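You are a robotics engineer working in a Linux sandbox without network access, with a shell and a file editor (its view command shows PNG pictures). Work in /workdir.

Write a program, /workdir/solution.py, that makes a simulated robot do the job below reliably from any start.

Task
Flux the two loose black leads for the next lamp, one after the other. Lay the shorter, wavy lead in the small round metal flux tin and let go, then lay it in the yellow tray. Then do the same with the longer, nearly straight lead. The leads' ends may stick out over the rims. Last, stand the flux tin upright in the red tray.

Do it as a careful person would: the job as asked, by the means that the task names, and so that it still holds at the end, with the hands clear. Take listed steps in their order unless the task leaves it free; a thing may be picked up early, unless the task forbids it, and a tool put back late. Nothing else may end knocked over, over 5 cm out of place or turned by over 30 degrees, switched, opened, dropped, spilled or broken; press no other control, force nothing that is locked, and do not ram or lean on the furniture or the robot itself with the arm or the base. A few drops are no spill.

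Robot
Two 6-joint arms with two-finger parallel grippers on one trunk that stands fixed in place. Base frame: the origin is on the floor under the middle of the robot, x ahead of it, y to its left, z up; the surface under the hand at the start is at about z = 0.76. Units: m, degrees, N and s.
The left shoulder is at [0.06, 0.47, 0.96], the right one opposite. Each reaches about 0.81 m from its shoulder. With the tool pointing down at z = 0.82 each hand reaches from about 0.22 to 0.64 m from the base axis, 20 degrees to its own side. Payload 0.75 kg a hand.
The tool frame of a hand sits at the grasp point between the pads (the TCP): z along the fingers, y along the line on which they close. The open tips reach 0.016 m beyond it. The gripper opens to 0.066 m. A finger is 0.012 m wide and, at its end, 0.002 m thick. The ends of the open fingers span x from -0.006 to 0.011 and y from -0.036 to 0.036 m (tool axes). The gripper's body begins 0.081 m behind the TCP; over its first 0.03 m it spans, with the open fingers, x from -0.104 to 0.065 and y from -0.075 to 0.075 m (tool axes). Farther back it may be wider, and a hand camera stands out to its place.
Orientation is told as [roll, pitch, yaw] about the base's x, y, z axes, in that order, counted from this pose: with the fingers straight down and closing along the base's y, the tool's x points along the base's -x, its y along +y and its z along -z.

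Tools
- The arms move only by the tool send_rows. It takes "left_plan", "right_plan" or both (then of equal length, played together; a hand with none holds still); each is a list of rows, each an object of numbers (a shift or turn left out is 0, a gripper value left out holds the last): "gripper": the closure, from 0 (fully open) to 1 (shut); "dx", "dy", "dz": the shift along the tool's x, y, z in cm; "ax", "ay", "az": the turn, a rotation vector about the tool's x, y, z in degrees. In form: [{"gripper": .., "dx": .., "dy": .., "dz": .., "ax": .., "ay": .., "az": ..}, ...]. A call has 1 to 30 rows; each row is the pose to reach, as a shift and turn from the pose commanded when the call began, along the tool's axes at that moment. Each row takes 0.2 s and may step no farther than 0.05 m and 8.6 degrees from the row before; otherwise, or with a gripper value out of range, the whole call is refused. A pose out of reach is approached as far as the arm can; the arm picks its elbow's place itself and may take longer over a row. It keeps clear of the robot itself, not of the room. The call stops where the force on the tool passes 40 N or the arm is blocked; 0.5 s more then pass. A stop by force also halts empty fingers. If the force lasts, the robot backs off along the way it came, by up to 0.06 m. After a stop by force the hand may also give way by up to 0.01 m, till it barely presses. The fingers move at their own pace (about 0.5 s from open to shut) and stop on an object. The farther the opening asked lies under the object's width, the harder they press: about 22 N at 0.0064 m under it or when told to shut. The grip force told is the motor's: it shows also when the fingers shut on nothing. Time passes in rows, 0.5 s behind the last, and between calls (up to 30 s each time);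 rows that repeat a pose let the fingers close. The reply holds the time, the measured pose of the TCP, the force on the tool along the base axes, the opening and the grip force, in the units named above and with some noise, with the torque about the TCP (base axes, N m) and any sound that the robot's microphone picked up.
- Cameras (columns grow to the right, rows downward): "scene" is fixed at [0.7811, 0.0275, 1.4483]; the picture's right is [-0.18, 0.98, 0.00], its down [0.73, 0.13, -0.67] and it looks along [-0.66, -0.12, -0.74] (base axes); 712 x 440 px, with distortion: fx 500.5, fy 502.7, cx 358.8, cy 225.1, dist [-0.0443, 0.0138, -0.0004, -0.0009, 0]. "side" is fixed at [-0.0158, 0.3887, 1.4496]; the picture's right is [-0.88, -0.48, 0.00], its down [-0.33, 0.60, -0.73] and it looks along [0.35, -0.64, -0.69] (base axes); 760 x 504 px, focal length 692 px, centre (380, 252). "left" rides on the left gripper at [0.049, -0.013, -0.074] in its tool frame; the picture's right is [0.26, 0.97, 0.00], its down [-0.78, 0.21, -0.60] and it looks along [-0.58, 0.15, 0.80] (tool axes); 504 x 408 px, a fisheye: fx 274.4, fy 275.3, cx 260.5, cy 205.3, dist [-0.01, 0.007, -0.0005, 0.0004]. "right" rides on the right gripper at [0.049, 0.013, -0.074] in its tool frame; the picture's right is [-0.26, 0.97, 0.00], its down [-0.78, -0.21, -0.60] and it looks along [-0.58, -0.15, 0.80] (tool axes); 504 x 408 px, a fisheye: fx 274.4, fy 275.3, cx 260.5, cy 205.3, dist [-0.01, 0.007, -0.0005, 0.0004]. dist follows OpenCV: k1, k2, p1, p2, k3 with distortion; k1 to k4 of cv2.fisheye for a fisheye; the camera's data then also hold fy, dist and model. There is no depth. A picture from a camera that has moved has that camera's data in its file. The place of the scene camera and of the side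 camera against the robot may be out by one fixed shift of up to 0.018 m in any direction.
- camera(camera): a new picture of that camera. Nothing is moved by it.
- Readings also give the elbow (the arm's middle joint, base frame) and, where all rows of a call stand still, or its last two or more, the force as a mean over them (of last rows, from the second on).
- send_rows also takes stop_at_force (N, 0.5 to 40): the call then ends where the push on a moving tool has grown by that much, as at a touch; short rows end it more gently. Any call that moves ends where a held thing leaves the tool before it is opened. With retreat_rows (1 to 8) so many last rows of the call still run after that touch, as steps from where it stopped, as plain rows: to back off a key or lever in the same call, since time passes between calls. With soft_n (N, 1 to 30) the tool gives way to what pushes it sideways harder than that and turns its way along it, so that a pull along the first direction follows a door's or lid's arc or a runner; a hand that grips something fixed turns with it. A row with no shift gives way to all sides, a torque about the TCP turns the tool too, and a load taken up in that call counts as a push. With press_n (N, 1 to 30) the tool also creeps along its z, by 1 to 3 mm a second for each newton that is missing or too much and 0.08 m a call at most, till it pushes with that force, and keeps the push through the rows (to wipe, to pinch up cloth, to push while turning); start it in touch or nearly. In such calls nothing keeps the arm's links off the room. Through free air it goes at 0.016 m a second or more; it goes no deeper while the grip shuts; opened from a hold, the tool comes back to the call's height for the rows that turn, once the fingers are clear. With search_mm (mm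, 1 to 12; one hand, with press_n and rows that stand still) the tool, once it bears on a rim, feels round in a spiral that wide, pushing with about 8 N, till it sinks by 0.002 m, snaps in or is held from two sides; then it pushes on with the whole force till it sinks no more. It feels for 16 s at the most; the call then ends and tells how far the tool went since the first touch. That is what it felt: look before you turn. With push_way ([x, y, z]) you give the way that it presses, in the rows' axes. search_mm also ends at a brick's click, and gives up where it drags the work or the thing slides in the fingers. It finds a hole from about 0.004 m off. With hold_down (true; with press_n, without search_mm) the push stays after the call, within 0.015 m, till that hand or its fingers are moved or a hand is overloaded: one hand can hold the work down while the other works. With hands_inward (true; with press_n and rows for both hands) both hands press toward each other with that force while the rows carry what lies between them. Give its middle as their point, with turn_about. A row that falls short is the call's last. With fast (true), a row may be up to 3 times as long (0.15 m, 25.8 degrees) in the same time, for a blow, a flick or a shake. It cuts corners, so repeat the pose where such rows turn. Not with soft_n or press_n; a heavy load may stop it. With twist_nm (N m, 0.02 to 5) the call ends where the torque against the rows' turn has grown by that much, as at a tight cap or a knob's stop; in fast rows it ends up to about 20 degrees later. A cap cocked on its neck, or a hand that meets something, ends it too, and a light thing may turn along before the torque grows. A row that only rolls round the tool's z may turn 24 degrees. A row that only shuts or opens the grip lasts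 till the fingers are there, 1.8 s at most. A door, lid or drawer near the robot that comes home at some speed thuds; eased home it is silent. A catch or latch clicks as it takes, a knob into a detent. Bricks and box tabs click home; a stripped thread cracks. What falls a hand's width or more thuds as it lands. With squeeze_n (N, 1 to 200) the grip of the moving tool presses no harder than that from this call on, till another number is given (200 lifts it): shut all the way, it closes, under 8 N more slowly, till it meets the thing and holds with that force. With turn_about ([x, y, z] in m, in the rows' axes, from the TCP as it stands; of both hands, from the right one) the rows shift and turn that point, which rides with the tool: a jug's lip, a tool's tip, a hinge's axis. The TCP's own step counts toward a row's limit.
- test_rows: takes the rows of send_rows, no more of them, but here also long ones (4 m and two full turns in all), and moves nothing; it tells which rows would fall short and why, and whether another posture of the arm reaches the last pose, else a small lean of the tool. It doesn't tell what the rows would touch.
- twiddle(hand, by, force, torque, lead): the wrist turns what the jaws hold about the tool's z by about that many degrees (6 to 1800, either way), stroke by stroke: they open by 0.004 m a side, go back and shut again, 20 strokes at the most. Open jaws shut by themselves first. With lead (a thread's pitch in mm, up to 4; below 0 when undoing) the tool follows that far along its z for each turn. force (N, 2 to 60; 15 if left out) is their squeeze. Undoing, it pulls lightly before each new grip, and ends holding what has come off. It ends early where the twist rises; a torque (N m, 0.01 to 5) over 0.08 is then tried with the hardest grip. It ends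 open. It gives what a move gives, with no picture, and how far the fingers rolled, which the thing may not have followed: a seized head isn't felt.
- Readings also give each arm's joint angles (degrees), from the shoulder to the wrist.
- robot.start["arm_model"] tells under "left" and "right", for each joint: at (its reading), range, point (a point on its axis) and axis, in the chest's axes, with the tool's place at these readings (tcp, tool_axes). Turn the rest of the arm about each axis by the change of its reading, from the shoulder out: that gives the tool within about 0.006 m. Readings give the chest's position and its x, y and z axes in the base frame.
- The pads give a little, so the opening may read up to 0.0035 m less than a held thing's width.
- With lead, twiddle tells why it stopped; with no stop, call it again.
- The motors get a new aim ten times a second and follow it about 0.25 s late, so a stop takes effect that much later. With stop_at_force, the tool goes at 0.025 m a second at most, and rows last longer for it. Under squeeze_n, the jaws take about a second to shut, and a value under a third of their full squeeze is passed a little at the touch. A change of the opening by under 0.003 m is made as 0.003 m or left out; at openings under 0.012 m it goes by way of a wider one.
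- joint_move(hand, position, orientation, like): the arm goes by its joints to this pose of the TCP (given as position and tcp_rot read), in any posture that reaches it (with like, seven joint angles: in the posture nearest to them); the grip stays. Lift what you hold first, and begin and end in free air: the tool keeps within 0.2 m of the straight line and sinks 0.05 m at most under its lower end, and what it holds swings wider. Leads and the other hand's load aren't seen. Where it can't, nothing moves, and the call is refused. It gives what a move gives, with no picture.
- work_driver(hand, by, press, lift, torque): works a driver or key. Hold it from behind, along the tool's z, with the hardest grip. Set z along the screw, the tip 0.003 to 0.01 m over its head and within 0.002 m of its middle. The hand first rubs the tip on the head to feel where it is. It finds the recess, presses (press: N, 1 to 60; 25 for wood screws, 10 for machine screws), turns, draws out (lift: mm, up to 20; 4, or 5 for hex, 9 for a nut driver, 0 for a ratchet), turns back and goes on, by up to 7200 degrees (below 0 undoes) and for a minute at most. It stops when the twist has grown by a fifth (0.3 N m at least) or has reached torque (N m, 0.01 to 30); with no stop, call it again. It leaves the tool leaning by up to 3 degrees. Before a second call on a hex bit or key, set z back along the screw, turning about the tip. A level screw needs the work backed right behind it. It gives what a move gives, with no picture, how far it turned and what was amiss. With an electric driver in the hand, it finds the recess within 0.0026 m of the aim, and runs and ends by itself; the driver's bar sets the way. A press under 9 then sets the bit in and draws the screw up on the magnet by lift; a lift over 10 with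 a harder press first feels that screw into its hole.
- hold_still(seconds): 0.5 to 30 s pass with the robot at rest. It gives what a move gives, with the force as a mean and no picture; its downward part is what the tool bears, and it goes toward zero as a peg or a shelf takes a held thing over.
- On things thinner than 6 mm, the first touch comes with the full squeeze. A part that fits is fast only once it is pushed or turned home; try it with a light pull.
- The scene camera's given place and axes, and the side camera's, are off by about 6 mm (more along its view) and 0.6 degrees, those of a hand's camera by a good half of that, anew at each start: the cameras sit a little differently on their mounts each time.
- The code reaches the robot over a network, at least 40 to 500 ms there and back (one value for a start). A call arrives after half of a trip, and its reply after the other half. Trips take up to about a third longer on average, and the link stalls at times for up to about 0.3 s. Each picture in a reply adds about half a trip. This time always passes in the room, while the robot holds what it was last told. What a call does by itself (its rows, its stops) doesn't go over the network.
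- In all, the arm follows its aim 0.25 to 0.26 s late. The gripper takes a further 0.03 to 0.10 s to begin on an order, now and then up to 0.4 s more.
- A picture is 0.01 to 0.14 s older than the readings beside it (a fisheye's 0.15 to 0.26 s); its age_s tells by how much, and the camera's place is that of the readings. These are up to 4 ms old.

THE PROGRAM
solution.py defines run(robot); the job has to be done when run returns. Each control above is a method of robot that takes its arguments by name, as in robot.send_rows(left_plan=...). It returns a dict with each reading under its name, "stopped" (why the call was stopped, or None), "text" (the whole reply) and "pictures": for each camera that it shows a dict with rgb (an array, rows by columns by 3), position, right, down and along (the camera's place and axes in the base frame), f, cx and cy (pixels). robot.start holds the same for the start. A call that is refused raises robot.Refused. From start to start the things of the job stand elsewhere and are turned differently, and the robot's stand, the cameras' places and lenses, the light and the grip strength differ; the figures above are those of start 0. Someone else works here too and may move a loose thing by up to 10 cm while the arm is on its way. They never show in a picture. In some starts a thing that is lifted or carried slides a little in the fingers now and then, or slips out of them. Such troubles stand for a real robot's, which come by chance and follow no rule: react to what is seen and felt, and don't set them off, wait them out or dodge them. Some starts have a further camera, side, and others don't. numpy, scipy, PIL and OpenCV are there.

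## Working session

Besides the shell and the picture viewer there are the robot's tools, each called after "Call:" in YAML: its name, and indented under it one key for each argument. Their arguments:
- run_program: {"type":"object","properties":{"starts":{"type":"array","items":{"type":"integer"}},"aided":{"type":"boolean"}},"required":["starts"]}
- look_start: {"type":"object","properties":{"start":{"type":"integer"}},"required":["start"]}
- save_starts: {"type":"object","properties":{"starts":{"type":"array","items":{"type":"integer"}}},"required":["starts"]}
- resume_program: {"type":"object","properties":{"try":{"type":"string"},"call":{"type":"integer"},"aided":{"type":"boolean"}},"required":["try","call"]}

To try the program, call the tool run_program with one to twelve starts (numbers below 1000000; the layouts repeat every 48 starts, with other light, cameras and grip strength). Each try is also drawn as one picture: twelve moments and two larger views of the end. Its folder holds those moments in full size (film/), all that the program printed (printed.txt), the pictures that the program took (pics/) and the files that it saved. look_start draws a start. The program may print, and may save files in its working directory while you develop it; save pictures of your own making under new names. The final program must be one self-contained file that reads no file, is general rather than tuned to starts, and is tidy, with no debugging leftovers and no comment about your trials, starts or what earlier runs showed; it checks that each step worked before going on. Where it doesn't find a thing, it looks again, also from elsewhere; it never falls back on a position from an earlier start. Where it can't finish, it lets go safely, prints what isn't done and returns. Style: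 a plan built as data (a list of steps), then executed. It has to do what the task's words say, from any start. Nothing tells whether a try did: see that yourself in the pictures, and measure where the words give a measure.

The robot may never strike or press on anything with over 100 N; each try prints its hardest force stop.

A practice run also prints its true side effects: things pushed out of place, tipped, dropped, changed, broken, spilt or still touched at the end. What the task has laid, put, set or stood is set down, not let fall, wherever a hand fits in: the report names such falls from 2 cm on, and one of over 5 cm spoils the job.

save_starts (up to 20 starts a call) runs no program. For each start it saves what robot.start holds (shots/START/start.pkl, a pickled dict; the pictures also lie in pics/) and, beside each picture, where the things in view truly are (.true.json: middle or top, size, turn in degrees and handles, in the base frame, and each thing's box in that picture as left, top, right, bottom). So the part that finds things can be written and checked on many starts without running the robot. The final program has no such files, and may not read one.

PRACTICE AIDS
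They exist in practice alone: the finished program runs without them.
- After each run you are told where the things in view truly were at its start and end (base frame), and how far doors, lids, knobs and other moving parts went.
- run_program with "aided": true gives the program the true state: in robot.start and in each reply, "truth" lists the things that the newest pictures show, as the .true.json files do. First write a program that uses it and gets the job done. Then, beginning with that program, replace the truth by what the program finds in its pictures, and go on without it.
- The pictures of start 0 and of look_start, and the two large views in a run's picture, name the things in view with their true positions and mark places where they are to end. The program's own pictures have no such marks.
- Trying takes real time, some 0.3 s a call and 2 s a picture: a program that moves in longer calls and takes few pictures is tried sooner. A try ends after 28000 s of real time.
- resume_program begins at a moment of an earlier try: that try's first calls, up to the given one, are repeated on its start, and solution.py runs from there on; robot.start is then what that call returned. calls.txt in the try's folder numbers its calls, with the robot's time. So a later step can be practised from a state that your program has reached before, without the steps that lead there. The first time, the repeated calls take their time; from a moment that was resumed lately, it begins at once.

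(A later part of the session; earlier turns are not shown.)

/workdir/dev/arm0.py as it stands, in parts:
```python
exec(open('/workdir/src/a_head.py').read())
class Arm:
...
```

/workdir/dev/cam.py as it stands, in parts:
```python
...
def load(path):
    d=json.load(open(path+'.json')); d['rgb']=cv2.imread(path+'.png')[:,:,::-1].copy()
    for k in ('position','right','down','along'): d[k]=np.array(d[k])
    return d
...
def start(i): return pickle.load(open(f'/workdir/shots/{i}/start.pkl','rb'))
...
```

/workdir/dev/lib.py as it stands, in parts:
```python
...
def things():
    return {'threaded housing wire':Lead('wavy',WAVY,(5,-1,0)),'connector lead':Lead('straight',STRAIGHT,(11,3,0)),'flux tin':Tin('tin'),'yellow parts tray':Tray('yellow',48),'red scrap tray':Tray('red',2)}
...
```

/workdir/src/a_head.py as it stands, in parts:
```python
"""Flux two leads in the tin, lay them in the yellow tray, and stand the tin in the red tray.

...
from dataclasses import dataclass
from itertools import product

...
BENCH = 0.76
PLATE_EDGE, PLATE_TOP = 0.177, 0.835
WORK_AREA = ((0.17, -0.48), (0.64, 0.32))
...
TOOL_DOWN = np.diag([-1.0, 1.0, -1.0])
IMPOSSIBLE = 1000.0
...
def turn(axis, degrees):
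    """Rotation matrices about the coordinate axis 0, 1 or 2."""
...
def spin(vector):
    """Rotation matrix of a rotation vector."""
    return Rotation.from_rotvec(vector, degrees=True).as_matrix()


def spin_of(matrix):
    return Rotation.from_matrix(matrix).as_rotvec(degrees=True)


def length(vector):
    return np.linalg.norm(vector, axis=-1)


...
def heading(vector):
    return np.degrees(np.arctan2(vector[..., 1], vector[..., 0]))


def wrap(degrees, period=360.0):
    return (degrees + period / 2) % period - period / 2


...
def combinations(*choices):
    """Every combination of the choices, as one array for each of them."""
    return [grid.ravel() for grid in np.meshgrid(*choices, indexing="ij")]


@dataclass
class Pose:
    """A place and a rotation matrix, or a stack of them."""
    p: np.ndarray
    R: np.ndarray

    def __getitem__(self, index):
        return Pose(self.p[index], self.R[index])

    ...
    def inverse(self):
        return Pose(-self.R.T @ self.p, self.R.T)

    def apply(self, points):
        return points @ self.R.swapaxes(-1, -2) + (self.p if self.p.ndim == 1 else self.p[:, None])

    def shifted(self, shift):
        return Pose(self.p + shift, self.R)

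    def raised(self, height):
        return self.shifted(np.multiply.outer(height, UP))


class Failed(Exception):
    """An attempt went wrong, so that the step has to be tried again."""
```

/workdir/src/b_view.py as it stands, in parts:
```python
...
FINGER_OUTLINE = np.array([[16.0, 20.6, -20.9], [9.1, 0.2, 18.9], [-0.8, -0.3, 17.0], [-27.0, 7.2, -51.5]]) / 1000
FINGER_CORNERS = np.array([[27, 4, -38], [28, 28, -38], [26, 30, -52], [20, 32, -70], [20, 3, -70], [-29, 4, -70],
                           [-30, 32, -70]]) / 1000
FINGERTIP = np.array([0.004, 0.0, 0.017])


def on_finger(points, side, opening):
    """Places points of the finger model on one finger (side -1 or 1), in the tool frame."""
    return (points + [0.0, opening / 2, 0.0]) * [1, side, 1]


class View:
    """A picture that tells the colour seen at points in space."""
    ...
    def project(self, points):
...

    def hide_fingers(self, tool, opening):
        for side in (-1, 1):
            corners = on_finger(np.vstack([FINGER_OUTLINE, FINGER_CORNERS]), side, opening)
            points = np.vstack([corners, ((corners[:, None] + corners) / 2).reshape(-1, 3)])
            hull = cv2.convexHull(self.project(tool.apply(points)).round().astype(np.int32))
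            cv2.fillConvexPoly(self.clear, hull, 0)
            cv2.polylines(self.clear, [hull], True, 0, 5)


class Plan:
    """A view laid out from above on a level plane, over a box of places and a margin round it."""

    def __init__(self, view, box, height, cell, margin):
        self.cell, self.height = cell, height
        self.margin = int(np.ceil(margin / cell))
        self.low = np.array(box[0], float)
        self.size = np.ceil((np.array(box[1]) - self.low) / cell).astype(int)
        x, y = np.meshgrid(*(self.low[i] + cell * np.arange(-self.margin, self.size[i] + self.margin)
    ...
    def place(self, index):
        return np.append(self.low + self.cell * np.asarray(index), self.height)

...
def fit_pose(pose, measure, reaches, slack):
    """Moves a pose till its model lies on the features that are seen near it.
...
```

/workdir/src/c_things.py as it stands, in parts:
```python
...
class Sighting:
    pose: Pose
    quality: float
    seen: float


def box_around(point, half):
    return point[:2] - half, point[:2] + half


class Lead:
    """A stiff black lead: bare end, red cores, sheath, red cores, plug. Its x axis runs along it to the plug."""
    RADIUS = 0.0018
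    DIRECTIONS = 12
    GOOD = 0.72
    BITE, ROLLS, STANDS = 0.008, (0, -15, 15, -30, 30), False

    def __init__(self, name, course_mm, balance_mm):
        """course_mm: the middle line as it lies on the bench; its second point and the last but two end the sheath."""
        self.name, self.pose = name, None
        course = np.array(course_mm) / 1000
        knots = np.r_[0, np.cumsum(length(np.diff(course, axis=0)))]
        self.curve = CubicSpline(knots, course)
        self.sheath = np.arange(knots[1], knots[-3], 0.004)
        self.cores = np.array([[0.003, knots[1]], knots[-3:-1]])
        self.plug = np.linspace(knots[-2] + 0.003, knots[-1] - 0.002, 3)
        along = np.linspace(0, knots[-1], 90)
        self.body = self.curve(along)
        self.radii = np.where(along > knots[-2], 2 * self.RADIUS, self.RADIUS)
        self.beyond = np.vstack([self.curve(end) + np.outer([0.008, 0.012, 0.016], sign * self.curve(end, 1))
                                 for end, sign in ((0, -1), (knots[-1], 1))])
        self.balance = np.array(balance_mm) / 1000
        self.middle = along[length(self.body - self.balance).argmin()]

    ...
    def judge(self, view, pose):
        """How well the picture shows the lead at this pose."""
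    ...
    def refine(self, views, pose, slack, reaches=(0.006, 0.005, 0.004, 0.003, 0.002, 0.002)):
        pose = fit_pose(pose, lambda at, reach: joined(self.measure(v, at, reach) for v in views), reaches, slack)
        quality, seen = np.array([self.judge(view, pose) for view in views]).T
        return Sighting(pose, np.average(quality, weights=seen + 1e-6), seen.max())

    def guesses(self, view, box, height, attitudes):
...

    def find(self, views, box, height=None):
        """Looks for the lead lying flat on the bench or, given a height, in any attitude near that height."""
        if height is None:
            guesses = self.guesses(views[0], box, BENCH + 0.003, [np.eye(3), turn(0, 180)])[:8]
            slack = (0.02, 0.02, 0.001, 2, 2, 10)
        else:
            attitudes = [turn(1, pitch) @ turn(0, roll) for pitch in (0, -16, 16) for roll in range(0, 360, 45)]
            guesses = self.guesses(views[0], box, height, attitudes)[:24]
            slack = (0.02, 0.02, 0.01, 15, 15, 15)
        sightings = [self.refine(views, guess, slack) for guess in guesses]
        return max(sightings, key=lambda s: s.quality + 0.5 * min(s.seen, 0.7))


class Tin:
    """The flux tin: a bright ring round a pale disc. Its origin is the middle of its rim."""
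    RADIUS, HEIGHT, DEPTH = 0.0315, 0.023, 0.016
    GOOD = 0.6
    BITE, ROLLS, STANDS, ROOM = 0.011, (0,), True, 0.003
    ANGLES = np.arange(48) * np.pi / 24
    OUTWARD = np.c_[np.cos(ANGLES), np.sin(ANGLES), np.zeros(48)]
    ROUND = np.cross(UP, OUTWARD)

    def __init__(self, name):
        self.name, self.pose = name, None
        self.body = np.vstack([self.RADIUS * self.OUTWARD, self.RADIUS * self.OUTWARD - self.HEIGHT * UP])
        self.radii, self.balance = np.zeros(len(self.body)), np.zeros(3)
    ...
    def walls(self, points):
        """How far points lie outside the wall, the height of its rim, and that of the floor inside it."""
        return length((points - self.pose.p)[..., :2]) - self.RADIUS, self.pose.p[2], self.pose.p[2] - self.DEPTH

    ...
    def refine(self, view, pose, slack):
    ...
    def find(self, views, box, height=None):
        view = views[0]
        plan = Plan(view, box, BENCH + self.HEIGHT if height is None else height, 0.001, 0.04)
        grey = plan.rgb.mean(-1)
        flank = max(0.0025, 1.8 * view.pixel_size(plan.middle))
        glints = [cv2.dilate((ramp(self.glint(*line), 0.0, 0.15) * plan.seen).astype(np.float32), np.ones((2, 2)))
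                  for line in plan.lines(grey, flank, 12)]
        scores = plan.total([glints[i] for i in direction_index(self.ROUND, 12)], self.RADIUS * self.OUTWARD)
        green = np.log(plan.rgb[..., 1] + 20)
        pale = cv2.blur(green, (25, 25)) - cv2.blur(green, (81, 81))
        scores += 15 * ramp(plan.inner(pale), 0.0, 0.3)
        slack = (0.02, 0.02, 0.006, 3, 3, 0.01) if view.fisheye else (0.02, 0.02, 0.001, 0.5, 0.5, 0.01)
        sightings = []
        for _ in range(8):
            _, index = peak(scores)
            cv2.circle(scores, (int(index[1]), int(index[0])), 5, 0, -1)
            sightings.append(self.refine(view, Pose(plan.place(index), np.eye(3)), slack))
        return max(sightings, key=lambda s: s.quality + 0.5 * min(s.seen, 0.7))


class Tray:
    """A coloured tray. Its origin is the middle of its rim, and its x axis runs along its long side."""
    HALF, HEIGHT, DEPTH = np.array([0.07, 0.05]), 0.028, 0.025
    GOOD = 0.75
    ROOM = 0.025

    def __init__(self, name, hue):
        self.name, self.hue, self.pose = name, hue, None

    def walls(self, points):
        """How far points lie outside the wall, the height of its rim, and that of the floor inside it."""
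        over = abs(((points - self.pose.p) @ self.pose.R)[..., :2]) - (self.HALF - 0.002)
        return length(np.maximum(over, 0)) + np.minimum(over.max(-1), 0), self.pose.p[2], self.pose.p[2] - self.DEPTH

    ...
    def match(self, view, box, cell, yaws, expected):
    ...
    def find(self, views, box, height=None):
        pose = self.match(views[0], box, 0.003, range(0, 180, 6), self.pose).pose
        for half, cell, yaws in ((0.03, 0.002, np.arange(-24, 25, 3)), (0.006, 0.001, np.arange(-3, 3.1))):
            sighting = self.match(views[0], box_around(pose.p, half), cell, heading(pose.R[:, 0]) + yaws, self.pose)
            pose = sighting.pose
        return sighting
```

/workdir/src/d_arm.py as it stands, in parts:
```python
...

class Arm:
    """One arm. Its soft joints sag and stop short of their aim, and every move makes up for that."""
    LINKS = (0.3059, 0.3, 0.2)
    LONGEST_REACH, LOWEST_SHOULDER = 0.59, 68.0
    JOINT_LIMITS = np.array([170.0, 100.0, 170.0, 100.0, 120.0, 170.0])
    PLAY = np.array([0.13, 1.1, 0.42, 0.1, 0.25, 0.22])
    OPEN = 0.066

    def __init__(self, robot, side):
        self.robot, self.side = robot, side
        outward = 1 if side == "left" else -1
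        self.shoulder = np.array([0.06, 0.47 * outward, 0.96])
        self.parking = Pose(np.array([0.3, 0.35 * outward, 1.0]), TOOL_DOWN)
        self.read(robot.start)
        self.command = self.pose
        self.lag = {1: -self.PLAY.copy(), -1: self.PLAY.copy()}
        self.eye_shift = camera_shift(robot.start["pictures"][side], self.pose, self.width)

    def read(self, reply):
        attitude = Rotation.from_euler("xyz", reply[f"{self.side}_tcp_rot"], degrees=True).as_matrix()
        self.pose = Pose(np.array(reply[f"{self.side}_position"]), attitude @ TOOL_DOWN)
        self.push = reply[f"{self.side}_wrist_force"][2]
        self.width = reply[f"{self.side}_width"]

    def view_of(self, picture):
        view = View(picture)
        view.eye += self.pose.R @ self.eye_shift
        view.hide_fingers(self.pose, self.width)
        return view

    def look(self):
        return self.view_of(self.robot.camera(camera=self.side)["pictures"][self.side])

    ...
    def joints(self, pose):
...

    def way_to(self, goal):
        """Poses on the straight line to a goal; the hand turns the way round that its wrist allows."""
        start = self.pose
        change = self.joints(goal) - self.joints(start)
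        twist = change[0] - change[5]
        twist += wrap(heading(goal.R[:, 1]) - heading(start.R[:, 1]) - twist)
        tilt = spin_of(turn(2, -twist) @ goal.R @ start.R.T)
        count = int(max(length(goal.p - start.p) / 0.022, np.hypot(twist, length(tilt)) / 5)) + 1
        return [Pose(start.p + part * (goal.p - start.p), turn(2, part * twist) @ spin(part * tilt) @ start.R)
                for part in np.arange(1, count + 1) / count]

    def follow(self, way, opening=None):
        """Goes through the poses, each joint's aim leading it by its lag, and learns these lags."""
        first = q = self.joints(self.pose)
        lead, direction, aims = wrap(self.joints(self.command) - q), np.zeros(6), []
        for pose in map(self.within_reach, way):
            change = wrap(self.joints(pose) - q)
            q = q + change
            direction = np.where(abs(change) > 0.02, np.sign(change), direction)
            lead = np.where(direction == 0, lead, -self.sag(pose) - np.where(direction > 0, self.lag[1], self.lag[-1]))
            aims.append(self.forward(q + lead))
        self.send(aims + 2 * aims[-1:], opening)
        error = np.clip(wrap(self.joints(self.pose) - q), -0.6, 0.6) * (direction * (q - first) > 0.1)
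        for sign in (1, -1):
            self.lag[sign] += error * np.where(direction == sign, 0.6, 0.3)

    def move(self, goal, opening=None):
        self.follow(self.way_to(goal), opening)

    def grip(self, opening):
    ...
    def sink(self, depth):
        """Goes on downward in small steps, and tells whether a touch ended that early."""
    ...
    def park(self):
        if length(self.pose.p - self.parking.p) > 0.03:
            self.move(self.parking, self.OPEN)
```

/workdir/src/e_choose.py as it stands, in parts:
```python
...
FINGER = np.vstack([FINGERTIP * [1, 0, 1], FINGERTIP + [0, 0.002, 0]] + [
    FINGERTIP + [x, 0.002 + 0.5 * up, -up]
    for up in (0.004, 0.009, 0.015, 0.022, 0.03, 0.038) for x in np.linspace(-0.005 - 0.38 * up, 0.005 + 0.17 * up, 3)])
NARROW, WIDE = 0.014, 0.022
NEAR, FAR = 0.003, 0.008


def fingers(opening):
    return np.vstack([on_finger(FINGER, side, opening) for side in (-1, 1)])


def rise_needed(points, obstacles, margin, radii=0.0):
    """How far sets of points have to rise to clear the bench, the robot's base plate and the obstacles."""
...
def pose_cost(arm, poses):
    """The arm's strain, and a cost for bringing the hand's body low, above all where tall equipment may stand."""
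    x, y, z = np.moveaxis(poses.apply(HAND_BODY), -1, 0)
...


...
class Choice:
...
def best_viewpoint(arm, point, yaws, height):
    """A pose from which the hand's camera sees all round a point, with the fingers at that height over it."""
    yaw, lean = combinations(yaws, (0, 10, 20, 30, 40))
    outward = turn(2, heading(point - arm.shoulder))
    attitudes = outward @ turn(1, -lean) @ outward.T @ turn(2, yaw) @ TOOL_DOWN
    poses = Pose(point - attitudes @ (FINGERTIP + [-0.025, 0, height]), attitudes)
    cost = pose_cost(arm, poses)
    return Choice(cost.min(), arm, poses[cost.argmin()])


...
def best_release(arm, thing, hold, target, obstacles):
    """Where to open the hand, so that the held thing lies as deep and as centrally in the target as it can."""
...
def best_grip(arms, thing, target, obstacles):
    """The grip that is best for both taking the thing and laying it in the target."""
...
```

```bash
cd /workdir && python - <<'E'
def sub(path,old,new,n=1):
    s=open(path).read(); assert old in s,(path,old); open(path,'w').write(s.replace(old,new,n))
# view: generic hiding
s=open('src/b_view.py').read()
a=s.index('    def hide_fingers'); b=s.index('class Plan')
s=s[:a]+'''    def hide(self, corners):
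        """Marks what lies behind a convex body as not shown."""
        points = ((corners[:, None] + corners) / 2).reshape(-1, 3)
        hull = cv2.convexHull(self.project(points).round().astype(np.int32))
        cv2.fillConvexPoly(self.clear, hull, 0)
        cv2.polylines(self.clear, [hull], True, 0, 5)


'''+s[b:]
s=s.replace('''FINGERTIP = np.array([0.004, 0.0, 0.017])
''','''FINGERTIP = np.array([0.004, 0.0, 0.017])
''')
open('src/b_view.py','w').write(s)
sub('src/d_arm.py','''        view.hide_fingers(self.pose, self.width)
''','''        for side in (-1, 1):
            view.hide(self.pose.apply(on_finger(np.vstack([FINGER_OUTLINE, FINGER_CORNERS]), side, self.width)))
''')
s=open('src/d_arm.py').read()
a=s.index('    def way_to'); b=s.index('    def follow')
s=s[:a]+'''    def way(self, start, goal):
        """Poses on the straight line to a goal; the hand turns the way round that its wrist allows."""
        change = self.joints(goal) - self.joints(start)
        twist = change[0] - change[5]
        twist += wrap(heading(goal.R[:, 1]) - heading(start.R[:, 1]) - twist)
        tilt = spin_of(turn(2, -twist) @ goal.R @ start.R.T)
        count = int(np.ceil(max(length(goal.p - start.p) / 0.02, np.hypot(twist, length(tilt)) / 5) - 1e-6))
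        return [Pose(start.p + part * (goal.p - start.p), turn(2, part * twist) @ spin(part * tilt) @ start.R)
                for part in np.arange(1, count + 1) / max(count, 1)]

'''+s[b:]
s=s.replace('''        self.follow(self.way_to(goal), opening)
''','''        self.follow(self.way(self.pose, goal), opening)

    def travel(self, goal, outline, height, opening=None):
        """Goes up, across and down, with an outline (tool frame) kept over a height and off the base plate."""
        across = [clear_of_all(pose, outline, height) for pose in [self.pose] + self.way(self.pose, goal)]
        self.follow(self.way(self.pose, across[0]) + across[1:] + self.way(across[-1], goal), opening)
''')
s=s.replace('''class Arm:''','''def clear_of_all(pose, outline, height):
    x, _, z = pose.apply(outline).min(0)
    return pose.shifted(np.maximum([PLATE_EDGE + 0.012 - x, 0, height - z], 0))


class Arm:''')
s=s.replace('''        first = q = self.joints(self.pose)
        lead,''','''        first = q = self.joints(self.pose)
        lead,''')
s=s.replace("for pose in map(self.within_reach, way):","for pose in map(self.within_reach, way or [self.pose]):")
open('src/d_arm.py','w').write(s)

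sub('src/e_choose.py','''    FINGERTIP + [x, 0.002 + 0.5 * up, -up]
    for up in (0.004, 0.009, 0.015, 0.022, 0.03, 0.038) for x''','''    FINGERTIP + [x, min(0.002 + 0.5 * up, 0.03), -up]
    for up in (0.004, 0.009, 0.015, 0.022, 0.03, 0.04, 0.056, 0.072)
    for x''')
sub('src/e_choose.py','''    cost = pose_cost(arm, poses)
    return Choice(cost.min(), arm, poses[cost.argmin()])''','''    rise = np.maximum(rise_needed(poses.apply(fingers(Arm.OPEN + 2 * SIDESTEP)), [], 0.015) + 0.015, 0)
    poses = poses.raised(rise)
    cost = pose_cost(arm, poses) + 50 * rise
    return Choice(cost.min(), arm, poses[cost.argmin()])''')
sub('src/e_choose.py','NEAR, FAR = 0.003, 0.008\n','NEAR, FAR = 0.003, 0.008\nSIDESTEP = 0.022\n')

s=open('src/c_things.py').read()
s=s.replace("BITE, ROLLS, STANDS = 0.008, (0, -15, 15, -30, 30), False","BITE, ROLLS, STANDS = 0.008, (0, -7, 7, -17, 17, -30, 30), False\n    STEREO = True")
s=s.replace("self.name, self.pose = name, None","self.name, self.pose, self.witness = name, None, None")
s=s.replace("self.name, self.hue, self.pose = name, hue, None","self.name, self.hue, self.pose, self.witness = name, hue, None, None")
s=s.replace('''        quality, seen = np.array([self.judge(view, pose) for view in views]).T
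        return Sighting(pose, np.average(quality, weights=seen + 1e-6), seen.max())
''','''        poses = [fit_pose(pose, partial(self.measure, view), (0.002, 0.002), (0.002, 0.002, 0.0005, 0.3, 0.3, 0.5))
                 for view in views]
        quality, seen = np.array([self.judge(*pair) for pair in zip(views, poses)]).T
        return Sighting(poses[0], np.average(quality, weights=seen + 1e-6), seen.max())
''')
a=s.index('    def find(self, views, box, height=None):\n        """Looks for the lead'); b=s.index('class Tin')
s=s[:a]+'''    def find(self, view, box):
        """Looks for the lead lying flat on the bench."""
        guesses = self.guesses(view, box, BENCH + 0.003, [np.eye(3), turn(0, 180)])[:8]
        return max((self.refine([view], guess, (0.02, 0.02, 0.001, 2, 2, 10)) for guess in guesses), key=Sighting.worth)

    def examine(self, views, containers):
        """Looks for the lead near its supposed place: flat on the bench, or else in any attitude."""
        box = box_around(self.pose.p, 0.06)
        flat = self.find(views[0], box)
        if flat.worth() > 1.2 and not self.over(flat.pose, containers):
            return flat
        attitudes = [turn(1, pitch) @ turn(0, roll) for pitch in (0, -18, 18) for roll in range(0, 360, 45)]
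        guesses = self.guesses(views[0], box, BENCH + 0.02, attitudes)[:24] + [flat.pose, self.pose]
        free = max((self.refine(views, guess, (0.02, 0.02, 0.01, 15, 15, 15)) for guess in guesses), key=Sighting.worth)
        if not self.over(free.pose, containers) and flat.worth() > free.worth() - 0.1:
            return flat
        for _ in range(3):
            ray = free.pose.p - views[0].eye
            free.pose = free.pose.shifted(-ray / ray[2] * np.clip(self.gap(free.pose, containers), -0.005, 0.005))
        return free

    def over(self, pose, containers):
        """The containers that the lead lies in or across."""
        return [container for container in containers if container.walls(pose.apply(self.body))[0].min() < -0.008]

    def gap(self, pose, containers):
        """How far the lead seems to float over the rims that it crosses, or else over the ground."""
        points = pose.apply(self.body)
        gaps, ground = [], BENCH
        for container in self.over(pose, containers):
            outside, rim, ground = container.walls(points)
            if outside.max() > 0:
                gaps.append((points[:, 2] - self.radii)[abs(outside) < 0.002].min(initial=np.inf) - rim)
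        return min(gaps, default=points[:, 2].mean() - ground - 0.003)

    def follow(self, view):
        """Finds the lead again, very near its known place and at its known height."""
        return self.refine([view], self.pose, (0.01, 0.01, 0.0005, 1, 1, 4), (0.012, 0.009, 0.006, 0.004, 0.003, 0.002))

    def view_yaws(self):
        return heading(self.pose.R[:, 0]) + np.array([0, 180])

    def lies_in(self, target):
        return target.walls(self.pose.apply(np.array([np.zeros(3), self.balance])))[0].max() < -0.01

    def is_gripped(self, width):
        return 0.001 < width < 0.009


class Container:
    """What the tin and the trays have in common."""
    STEREO = False

    def examine(self, views, containers):
        return self.find(views[0], box_around(self.pose.p, 0.06))

    def follow(self, view):
        return self.find(view, box_around(self.pose.p, 0.03))

    def view_yaws(self):
        return np.arange(0, 360, 15)


'''+s[b:]
s=s.replace("class Tin:","class Tin(Container):").replace("class Tray:","class Tray(Container):")
s=s.replace('''    def find(self, views, box, height=None):
        view = views[0]
        plan = Plan(view, box, BENCH + self.HEIGHT if height is None else height, 0.001, 0.04)''','''    def find(self, view, box):
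        plan = Plan(view, box, BENCH + self.HEIGHT, 0.001, 0.04)''')
s=s.replace("slack = (0.02, 0.02, 0.006, 3, 3, 0.01) if view.fisheye else (0.02, 0.02, 0.001, 0.5, 0.5, 0.01)","slack = (0.02, 0.02, 0.001, 2, 2, 0.01) if view.fisheye else (0.02, 0.02, 0.001, 0.5, 0.5, 0.01)")
s=s.replace("        return max(sightings, key=lambda s: s.quality + 0.5 * min(s.seen, 0.7))\n",'''        return max(sightings, key=Sighting.worth)

    def lies_in(self, target):
        return self.pose.R[2, 2] > 0.98 and target.walls(self.pose.apply(self.body))[0].max() < 0.001

    def is_gripped(self, width):
        return width < 0.009
''')
s=s.replace("def find(self, views, box, height=None):\n        pose = self.match(views[0],","def find(self, view, box):\n        pose = self.match(view,").replace("sighting = self.match(views[0],","sighting = self.match(view,")
s=s.replace('''    seen: float

''','''    seen: float

    def worth(self):
        return self.quality + 0.5 * min(self.seen, 0.7)

''',1)
s=s.replace("    GOOD = 0.75\n","    GOOD = 0.55\n").replace("    GOOD = 0.6\n","    GOOD = 0.55\n")
s+='''

@dataclass
class FreeSpot:
    """A place on the bench to put a thing down for a while."""
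    pose: Pose
    ROOM = 0.02
'''
open('src/c_things.py','w').write(s)
sub('src/a_head.py','from itertools import product','from functools import partial\nfrom itertools import product')
E
cat > src/f_job.py <<'E'


# ---------------------------------------------------------------- doing the job

@dataclass
class Step:
    thing: object
    target: object

    def __str__(self):
        return f"the {self.thing.name} into the {self.target.name}"


class Job:
    ATTEMPTS = 6
    CARRY_HEIGHT, FREE_HEIGHT = BENCH + 0.041, BENCH + 0.065
    SEARCH_POINTS = [(0.3, -0.02), (0.3, -0.18), (0.3, -0.32), (0.45, -0.28), (0.46, -0.12), (0.46, 0.05), (0.44, 0.2),
                     (0.3, 0.16)]

    def __init__(self, robot, leads, containers):
        self.robot, self.containers = robot, containers
        self.arms = [Arm(robot, side) for side in ("left", "right")]
        self.arm, self.load, self.hold = None, None, None
        pictures = robot.start["pictures"]
        self.fixed_cameras = [name for name in ("scene", "side") if name in pictures]
        views = [View(pictures[name]) for name in self.fixed_cameras] + [arm.view_of(pictures[arm.side]) for arm in self.arms]
        for thing in containers + leads:
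            thing.pose = next(iter(self.sight(thing, views)), None)

    def obstacles(self, thing):
        return [container for container in self.containers if container is not thing and container.pose is not None]

    def engage(self, arm):
        if arm is not self.arm:
            for other in self.arms:
                if other is not arm:
                    other.park()
            self.arm = arm

    def clear_hands(self):
        for arm in self.arms:
            arm.park()
        self.arm = None

    # ---- finding

    def overview(self):
        return [View(self.robot.camera(camera=name)["pictures"][name]) for name in self.fixed_cameras]

    @staticmethod
    def sight(thing, views):
        """Rough poses of a thing, the likeliest first. Places on which cameras agree count most."""
        sightings = [thing.find(view, WORK_AREA) for view in views]
        sightings = sorted((s for s in sightings if s.quality > thing.GOOD - 0.15 and s.seen > 0.25),
                           key=Sighting.worth, reverse=True)
        places = []
        while sightings:
            same = [s for s in sightings if length(s.pose.p - sightings[0].pose.p) < 0.06]
            sightings = [s for s in sightings if length(s.pose.p - same[0].pose.p) >= 0.06]
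            weights = [s.worth() ** 4 for s in same]
            places.append((sum(weights), Pose(np.average([s.pose.p for s in same], 0, weights), same[0].pose.R)))
        return [pose for _, pose in sorted(places, key=lambda place: -place[0])]

    def likely_places(self, thing):
        """Where a thing was last, then where the fixed cameras see it, then where a search with the hands does."""
        if thing.pose is not None:
            yield thing.pose
        self.clear_hands()
        yield from self.sight(thing, self.overview())
        for x, y in self.SEARCH_POINTS:
            tool = self.viewpoint(self.arms, np.array([x, y, BENCH]), np.arange(0, 360, 15), 0.14)
            self.arm.travel(tool, fingers(Arm.OPEN), self.FREE_HEIGHT, Arm.OPEN)
            yield from self.sight(thing, [self.arm.look()])

    def viewpoint(self, arms, point, yaws, height):
        """Engages the arm that sees a point best, and gives the pose from which it does."""
        choice = min((best_viewpoint(arm, point, yaws, height) for arm in arms),
                     key=lambda choice: choice.cost + 5 * (choice.arm is not self.arm))
        self.engage(choice.arm)
        return choice.tool

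    def glance(self, view):
        """Takes the poses of the containers that a close view shows well."""
        for container in self.obstacles(self.load):
            sighting = container.find(view, box_around(container.pose.p, 0.12))
            stayed = length(sighting.pose.p - container.pose.p) < 0.03
            if sighting.quality > container.GOOD + (0 if stayed else 0.15) and sighting.seen > 0.45:
                container.pose = sighting.pose

    def inspect(self, thing, arms):
        """Measures a thing from close by, and tells whether it was at its supposed place."""
        for _ in range(2):
            supposed = thing.pose
            tool = self.viewpoint(arms, supposed.p, thing.view_yaws(), 0.07)
            views = []
            for sidestep in (SIDESTEP, -SIDESTEP) if thing.STEREO else (0,):
                self.arm.travel(tool.shifted(sidestep * tool.R[:, 1]), fingers(Arm.OPEN), self.FREE_HEIGHT, Arm.OPEN)
                views.insert(0, self.arm.look())
            self.glance(views[0])
            sighting = thing.examine(views, self.obstacles(thing))
            if sighting.quality < thing.GOOD or sighting.seen < 0.3:
                return False
            thing.pose = sighting.pose
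            if sighting.seen > 0.7 and length(thing.pose.p - supposed.p) < 0.04:
                break
        thing.witness = self.arm
        return True

    def locate(self, thing):
        if thing.witness is None:
            for thing.pose in self.likely_places(thing):
                if self.inspect(thing, self.arms):
                    return
            thing.pose = None
            raise Failed(f"the {thing.name} is nowhere to be seen")

    def free_spot(self, thing, near):
        """The roomiest place in the middle of the bench, close to a point."""
        x, y = combinations(np.arange(0.29, 0.46, 0.01), np.arange(-0.25, 0.16, 0.01))
        points = np.c_[x, y, np.full_like(x, BENCH)]
        room = np.min([np.full_like(x, 0.05)] + [obstacle.walls(points)[0] for obstacle in self.obstacles(thing)], 0)
        return FreeSpot(Pose(points[(room - 0.15 * length(points - near)).argmax()], np.eye(3)))

    # ---- handling

    @staticmethod
    def moved_along(tool, before, after):
        """A pose of the tool, moved on the level as a thing has been."""
        rotation = turn(2, wrap(heading(after.R[:, 0]) - heading(before.R[:, 0]), 180))
        return Pose(before.p + (after.p - before.p) * [1, 1, 0] + rotation @ (tool.p - before.p), rotation @ tool.R)

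    def choose_grip(self, thing, target):
        """A grip, as measured by the hand that is to make it."""
        grip = best_grip(self.arms, thing, target, self.obstacles(thing))
        if grip.arm not in (None, thing.witness):
            if not self.inspect(thing, [grip.arm]):
                raise Failed(f"the {thing.name} isn't where it was")
            grip = best_grip([grip.arm], thing, target, self.obstacles(thing))
        return grip

    def take(self, thing, grip):
        arm, before = grip.arm, thing.pose
        self.engage(arm)
        arm.travel(grip.tool.raised(0.04), fingers(Arm.OPEN), self.FREE_HEIGHT, grip.opening)
        sighting = thing.follow(arm.look())
        if sighting.quality < thing.GOOD - 0.15 or length(sighting.pose.p - before.p) > 0.02:
            raise Failed(f"the {thing.name} isn't where it was")
        thing.pose, thing.witness = sighting.pose, None
        tool = self.moved_along(grip.tool, before, thing.pose)
        arm.move(tool.raised(0.02))
        arm.move(tool.raised(0.01))
        arm.sink(arm.pose.p[2] - tool.p[2] + 0.012 * grip.grounded)
        arm.grip(0.0)
        self.load, self.hold = thing, grip.tool.inverse() @ before
        self.check_load()
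        self.carry(arm.pose)

    def check_load(self):
        thing = self.load
        thing.pose = self.arm.pose @ self.hold
        if not thing.is_gripped(self.arm.width):
            self.load = None
            raise Failed(f"the {thing.name} isn't in the fingers")

    def load_outline(self):
        return np.vstack([fingers(0.0), self.hold.apply(self.load.body)])

    def carry(self, goal):
        """Carries the load low over everything, till it hangs over a goal."""
        outline = self.load_outline()
        self.arm.travel(clear_of_all(goal, outline, self.CARRY_HEIGHT), outline, self.CARRY_HEIGHT)
        self.check_load()

    def choose_release(self, target):
        release = best_release(self.arm, self.load, self.hold, target, self.obstacles(self.load))
        if release.cost >= IMPOSSIBLE:
            raise Failed(f"the {self.arm.side} hand can't reach where the {self.load.name} has to go")
        return release

    def deliver(self, target):
        """Takes the load to its target, which is measured once more on arrival, and lays it in."""
        for _ in range(4):
            release, before = self.choose_release(target), target.pose
            self.carry(release.tool.shifted(-0.03 * release.tool.R[:, 0] * [1, 1, 0]))
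            view = self.arm.look()
            if self.load.STANDS:
                view.hide(self.load.pose.apply(self.load.body))
            self.glance(view)
            sighting = target.follow(view)
            if sighting.quality < target.GOOD or sighting.seen < 0.3:
                target.witness = None
                target.pose = next(iter(self.sight(target, self.overview())), target.pose)
                continue
            target.pose = sighting.pose
            if length(target.pose.p - before.p) < 0.015:
                release.tool = self.moved_along(release.tool, before, target.pose)
                return self.lay_down(release)
        raise Failed(f"the {target.name} isn't where it was")

    def lay_down(self, release):
        arm = self.arm
        self.carry(release.tool)
        arm.move(release.tool.raised(0.009))
        arm.sink(arm.pose.p[2] - release.tool.p[2] + (0.012 if release.grounded else -0.001))
        self.check_load()
        self.load = None
        arm.grip(release.opening)
        arm.move(arm.pose.shifted(-0.02 * arm.pose.R[:, 2]))
        arm.move(arm.pose.raised(0.04))

    def transfer(self, thing, target):
        """Takes a thing to its target, or, where no hand reaches both, to a place between them."""
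        grip = self.choose_grip(thing, target)
        if grip.arm is not None:
            self.take(thing, grip)
            return self.deliver(target)
        spot = self.free_spot(thing, (thing.pose.p + target.pose.p) / 2)
        grip = self.choose_grip(thing, spot)
        if grip.arm is None:
            raise Failed(f"no hand reaches the {thing.name}")
        self.take(thing, grip)
        self.lay_down(self.choose_release(spot))

    def let_go(self):
        """Sets down whatever is still held, and lifts the hand."""
        arm = self.arm
        if self.load is not None:
            try:
                self.lay_down(self.choose_release(self.free_spot(self.load, arm.pose.p)))
            except Failed as trouble:
                print(f"While setting down: {trouble}.")
                self.load = None
        if arm is not None and arm.pose.p[2] < self.FREE_HEIGHT + 0.02:
            arm.grip(max(arm.width, NARROW))
            arm.move(arm.pose.raised(self.FREE_HEIGHT + 0.03 - arm.pose.p[2]))

    def perform(self, step):
        """Goes on till the step's thing is seen to lie in its target, and tells whether that came about."""
        thing, target = step.thing, step.target
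        for attempt in range(self.ATTEMPTS + 1):
            try:
                self.let_go()
                for container in self.containers:
                    if container is target or container.pose is None:
                        self.locate(container)
                self.locate(thing)
                if thing.lies_in(target):
                    return True
                if attempt < self.ATTEMPTS:
                    self.transfer(thing, target)
            except (Failed, self.robot.Refused) as trouble:
                print(f"Taking {step}: {trouble}.")
                thing.witness = None
        return False


def run(robot):
    wavy = Lead("wavy lead", [
        [-70.3, 1.0, 2.9], [-59.1, -3.4, 0.8], [-46.6, -8.2, -0.9], [-29.9, -12.7, -1.2], [-15.7, -13.4, -1.0],
        [-1.8, -10.7, 0.2], [11.9, -4.8, 1.4], [19.7, 1.9, 0.8], [22.9, 9.6, -0.8], [28.4, 15.1, -1.4],
        [40.5, 14.5, -1.3], [51.1, 9.9, 1.2], [57.4, 6.8, 3.1], [67.6, 1.0, 5.0]], balance_mm=(5, -1, 0))
    straight = Lead("straight lead", [
        [-89.5, -4.1, -0.6], [-66.9, -1.1, -0.8], [-37.2, 2.3, -1.0], [-11.4, 3.7, -1.1], [14.2, 3.7, -1.2],
        [40.6, 2.1, -1.1], [63.2, -0.6, -0.3], [73.3, -1.9, 0.3], [89.5, -4.1, 1.1]], balance_mm=(9, 3, -1))
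    tin, yellow_tray, red_tray = Tin("flux tin"), Tray("yellow tray", hue=48), Tray("red tray", hue=2)
    plan = [
        Step(wavy, tin),
        Step(wavy, yellow_tray),
        Step(straight, tin),
        Step(straight, yellow_tray),
        Step(tin, red_tray),
    ]
    job = Job(robot, [wavy, straight], [tin, yellow_tray, red_tray])
    undone = list(plan)
    while undone and job.perform(undone[0]):
        undone.pop(0)
    if not undone:
        lasting = list({step.thing: step for step in plan}.values())[:-1]
        for step in lasting:
            step.thing.witness = None
        undone = [step for step in lasting if not job.perform(step)]
    job.let_go()
    job.clear_hands()
    print("Not done: " + "; ".join(map(str, undone)) + "." if undone else "All done.")
E
cat > src/z_debug.py <<'E'


# ---- development logging (not part of the final program)
import pickle as _pk, time as _time, traceback as _tb
np.set_printoptions(suppress=True, linewidth=220, precision=4)
_S = dict(robot=None, truth={}, n=0, t=0.0, calls=0, pics=0, views=[], job=None)
_NAMES = {'wavy lead': 'threaded housing wire', 'straight lead': 'connector lead', 'flux tin': 'flux tin', 'yellow tray': 'yellow parts tray', 'red tray': 'red scrap tray'}
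def _log(*a):
    with open('log.txt', 'a') as f: print(f"[{_S['calls']:3d} {_S['t']:5.1f}]", *a, file=f)
def _ps(p): return f"({p.p[0]*1000:.0f},{p.p[1]*1000:.0f},{p.p[2]*1000:.1f}) rpy{Rotation.from_matrix(p.R).as_euler('xyz', degrees=True).round(0)}"
def _ts(p): return _ps(Pose(p.p, p.R @ TOOL_DOWN))
def _tr(th):
    t = _S['truth'].get(_NAMES.get(th.name))
    return '' if t is None else f"TRUE {(np.array(t['centre'])*1000).round(0)} yaw {t.get('yaw')} tilt {t.get('tilt')} z {t.get('foot_top_z')}"
class _Robot:
    def __init__(self, r): self._r = r; self.start = r.start; self.Refused = r.Refused; self._note(r.start)
    def _note(self, reply):
        _S['t'] = reply.get('t', _S['t'])
        if reply.get('pictures'): _S['truth'] = {t['name']: t for t in reply.get('truth') or []}
    def __getattr__(self, name):
        f = getattr(self._r, name)
        def g(**kw):
            reply = f(**kw); _S['calls'] += 1; self._note(reply)
            if name == 'camera': _S['pics'] += 1
            if name == 'send_rows':
                extra = [k for k in reply if not k.startswith(('left_', 'right_', 'chest')) and k not in ('t', 'text', 'stopped', 'pictures', 'truth')]
                if extra or reply['stopped'] or 'short' in reply['text']: _log('   REPLY', reply['stopped'], {k: reply[k] for k in extra}, reply['text'][:200].replace('\n', ' | '))
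            return reply
        return g
def _draw(view, thing, pose, tag):
    im = np.ascontiguousarray(np.asarray(view.lens['rgb'])[:, :, ::-1])
    if view.fisheye:
        cs, _ = cv2.findContours((view.clear > 0.5).astype(np.uint8), cv2.RETR_LIST, cv2.CHAIN_APPROX_SIMPLE); cv2.drawContours(im, cs, -1, (255, 128, 0), 1)
    for th, po, col in [(c, c.pose, (255, 255, 0)) for c in _S['job'].containers if c.pose is not None and c is not thing] + [(thing, pose, (0, 255, 0))]:
        if isinstance(th, Tray):
            pts = np.c_[np.array([[1, 1], [1, -1], [-1, -1], [-1, 1], [1, 1]]) * th.HALF, np.zeros(5)]; pts = np.vstack([np.linspace(a, b, 10) for a, b in zip(pts, pts[1:])])
        else: pts = th.body[:48:2] if isinstance(th, Tin) else th.body[::4]
        for p in view.project(po.apply(pts)):
            if np.all(abs(p) < 5000): cv2.circle(im, (int(round(p[0])), int(round(p[1]))), 1, col, -1)
    _S['n'] += 1; name = f"v{_S['n']:02d}"
    cv2.putText(im, f'{name} {tag}', (4, 16), 0, 0.5, (0, 255, 255), 2); cv2.imwrite(name + '.jpg', im, [cv2.IMWRITE_JPEG_QUALITY, 92])
    return name
def _pack(v): return dict(lens={k: x for k, x in v.lens.items() if k != 'rgb'}, png=cv2.imencode('.png', np.asarray(v.lens['rgb']))[1], eye=v.eye, clear=np.packbits(v.clear > 0.5))
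def _wrap_seeing(cls, name):
    f = getattr(cls, name)
    def g(self, views, *a):
        t0 = _time.process_time(); before = self.pose; s = f(self, views, *a); vs = views if isinstance(views, list) else [views]
        n = _draw(vs[0], self, s.pose, f'{name} {self.name} q{s.quality:.2f} s{s.seen:.2f}')
        _S['views'].append(dict(id=n, kind=name, thing=self.name, before=(before.p, before.R), after=(s.pose.p, s.pose.R), views=[_pack(v) for v in vs], truth=_S['truth'],
                                containers={c.name: (c.pose.p, c.pose.R) for c in _S['job'].containers if c.pose is not None}))
        _log(f'  {n} {name} {self.name} q{s.quality:.2f} s{s.seen:.2f} {_ps(s.pose)} d{((s.pose.p-before.p)*1000).round(0)} {_time.process_time()-t0:.1f}s', _tr(self))
        return s
    setattr(cls, name, g)
for _c in (Lead, Container):
    for _n in ('examine', 'follow'): _wrap_seeing(_c, _n)
def _wrap(cls, name, pre=None, post=None):
    f = getattr(cls, name)
    def g(self, *a, **k):
        if pre: pre(self, *a, **k)
        r = f(self, *a, **k)
        if post: post(self, r, *a, **k)
        return r
    setattr(cls, name, g)
def _follow_post(arm, r, way, opening=None):
    if way:
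        e = (arm.pose.p - way[-1].p) * 1000
        if length(e) > 3: _log(f'   move {arm.side[0]} n={len(way)} err {e.round(1)} at {_ts(arm.pose)} q{arm.joints(arm.pose).round(0)}')
_wrap(Arm, 'follow', post=_follow_post)
_trace = []
_wrap(Arm, 'send', post=lambda a, r, *x, **k: _trace.append(f'{a.pose.p[2]*1000:.1f}/{a.push:.0f}'))
_wrap(Arm, 'sink', pre=lambda a, d: (_trace.clear(), _trace.append(f'{a.pose.p[2]*1000:.1f}/{a.push:.0f}')), post=lambda a, r, d: _log(f'   sink {d*1000:.0f} touch={r} tipz={a.pose.apply(FINGERTIP)[2]*1000:.1f}', ' '.join(_trace)))
_wrap(Arm, 'grip', post=lambda a, r, o: _log(f'   grip {o} -> {a.width} push {a.push} z {a.pose.p[2]*1000:.1f}'))
_wrap(Job, 'perform', pre=lambda j, s: _log(f'STEP {s}'), post=lambda j, r, s: _log(f' result {r}'))
_wrap(Job, 'take', pre=lambda j, th, g: _log(f' take {g.arm.side} cost {g.cost:.1f} {_ts(g.tool)} open {g.opening} grounded {g.grounded} anchor {((th.pose.inverse() @ g.tool).apply(FINGERTIP)*1000).round(0)}'))
_wrap(Job, 'lay_down', pre=lambda j, r: _log(f' lay cost {r.cost:.1f} {_ts(r.tool)} open {r.opening} thing {_ps(r.tool @ j.hold)} width {j.arm.width}'))
_wrap(Job, '__init__', pre=lambda j, *a: _S.update(job=j), post=lambda j, r, robot, leads, cs: [_log(f'start {t.name}', None if t.pose is None else _ps(t.pose)) for t in leads + cs])
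_finit = Failed.__init__
def _failed(self, *a): _finit(self, *a); _log(' FAILED', *a)
Failed.__init__ = _failed
_run = run
def run(robot):
    t0 = _time.time()
    try: _run(_Robot(robot))
    except Exception: _log(_tb.format_exc()); raise
    finally:
        _pk.dump(_S['views'], open('views.pkl', 'wb')); print(f"calls {_S['calls']} pics {_S['pics']} t {_S['t']} real {_time.time()-t0:.0f}")
E
cat > dev/build.sh <<'E'
#!/bin/sh
cd /workdir
if [ "$1" = final ]; then cat src/[a-y]_*.py > solution.py; else cat src/[a-z]_*.py > solution.py; fi
python -m py_compile solution.py && wc -l solution.py
E
chmod +x dev/build.sh && dev/build.sh && cd dev && python - <<'E'
import lib,types,time
from lib import *
s=C.start(12); robot=types.SimpleNamespace(start=s); th=list(things().values()); t0=time.time()
j=Job(robot,th[:2],th[2:]); print([t.pose.p for t in th],time.time()-t0)
E
```

```text
1288 solution.py
[array([0.2182, 0.0969, 0.7629]), array([ 0.2984, -0.191 ,  0.763 ]), array([ 0.3037, -0.0418,  0.783 ]), array([0.4335, 0.0612, 0.788 ]), array([ 0.4619, -0.1557,  0.788 ])] 7.348273277282715
```

Call:
run_program:
  starts: [0]
  aided: true

```text
start 0: the program ran to its end; ended at 349 s after 224 calls; force stops 0; side effects: none; picture: runs/007_start0/film.png
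truly, at the start (base frame, m): threaded housing wire middle [0.345, 0.022, 0.765], turned 89.0 degrees; flux tin middle [0.258, -0.031, 0.771], turned 142.0 degrees; yellow parts tray middle [0.433, 0.086, 0.774], turned 99.0 degrees; connector lead middle [0.301, -0.244, 0.762], turned 34.0 degrees; red scrap tray middle [0.437, -0.094, 0.774], turned 171.0 degrees; board offcut middle [0.281, 0.213, 0.761], turned -124.0 degrees; board offcut middle [0.272, 0.231, 0.761], turned -96.0 degrees; long-nose pliers middle [0.474, 0.227, 0.766], turned -90.0 degrees; insulation scrap middle [0.292, 0.262, 0.761], turned -122.0 degrees; long-nose pliers handle middle [0.44, 0.235, 0.766], turned to 0.0 degrees (shut 14.0, open 0.0); board offcut middle [0.249, 0.249, 0.761], turned 173.0 degrees; bag of black screws middle [0.424, 0.285, 0.773]; wire stripper middle [0.362, 0.312, 0.764], turned -88.0 degrees; wire stripper handle middle [0.297, 0.311, 0.765], turned to -0.0 degrees (shut 38.0, open 0.0); tester switch middle [0.542, -0.26, 0.786], turned to -11.0 degrees (shut -11.0, open 11.0); board offcut middle [0.273, 0.327, 0.761], turned -176.0 degrees
truly, at the end (base frame, m): threaded housing wire middle [0.426, 0.07, 0.769], turned 139.0 degrees; flux tin middle [0.435, -0.072, 0.787], turned 141.0 degrees; yellow parts tray middle [0.426, 0.076, 0.774], turned 99.0 degrees; connector lead middle [0.414, 0.096, 0.785], turned 129.0 degrees; red scrap tray middle [0.437, -0.094, 0.774], turned 171.0 degrees; wire stripper handle middle [0.297, 0.311, 0.765], turned to -0.0 degrees (shut 38.0, open 0.0); board offcut middle [0.273, 0.327, 0.761], turned -176.0 degrees; wire stripper middle [0.362, 0.312, 0.764], turned -88.0 degrees; led strip middle [0.262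, 0.439, 0.764], turned -88.0 degrees; insulation scrap middle [0.292, 0.262, 0.761], turned -122.0 degrees; led strip middle [0.278, 0.452, 0.766], turned -90.0 degrees; led strip middle [0.252, 0.44, 0.763], turned 94.0 degrees; led strip middle [0.319, 0.469, 0.765], turned 106.0 degrees; board offcut middle [0.249, 0.249, 0.761], turned 173.0 degrees; bag of black screws middle [0.424, 0.285, 0.773]; led strip middle [0.303, 0.478, 0.763], turned 89.0 degrees
truly, parts that move: long-nose pliers handle turns from 14 (shut) to 0 (open) degrees: 0 at the start, 0 to 0 on the way, 0 at the end; wire stripper handle turns from 38 (shut) to 0 (open) degrees: -0 at the start, -0 to -0 on the way, -0 at the end; tester switch turns from -11 (shut) to 11 (open) degrees: -11 at the start, -11 to -11 on the way, -11 at the end; fan rotor turns from 0 (shut) to 360 (open) degrees: 0.1 at the start, 0.1 to 0.1 on the way, 0.1 at the end; fan switch turns from -11 (shut) to 11 (open) degrees: -11 at the start, -11 to -11 on the way, -11 at the end; solder reel turns from 0 (shut) to 360 (open) degrees: -0 at the start, -0 to -0 on the way, -0 at the end; tester clamp arm turns from 0 (shut) to 105 (open) degrees: 105 at the start, 105 to 105 on the way, 105 at the end
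Taking the flux tin into the red tray: the flux tin isn't where it was.
Taking the flux tin into the red tray: the right arm was stopped: stopped in row 13 (right hand): the held thing left the tool; the commanded pose is now the measured one.
Taking the flux tin into the red tray: the flux tin isn't where it was.
Taking the flux tin into the red tray: the flux tin isn't where it was.
Taking the flux tin into the red tray: the flux tin isn't where it was.
Taking the flux tin into the red tray: the flux tin isn't where it was.
Not done: the flux tin into the red tray.
calls 224 pics 51 t 348.6 real 617
```

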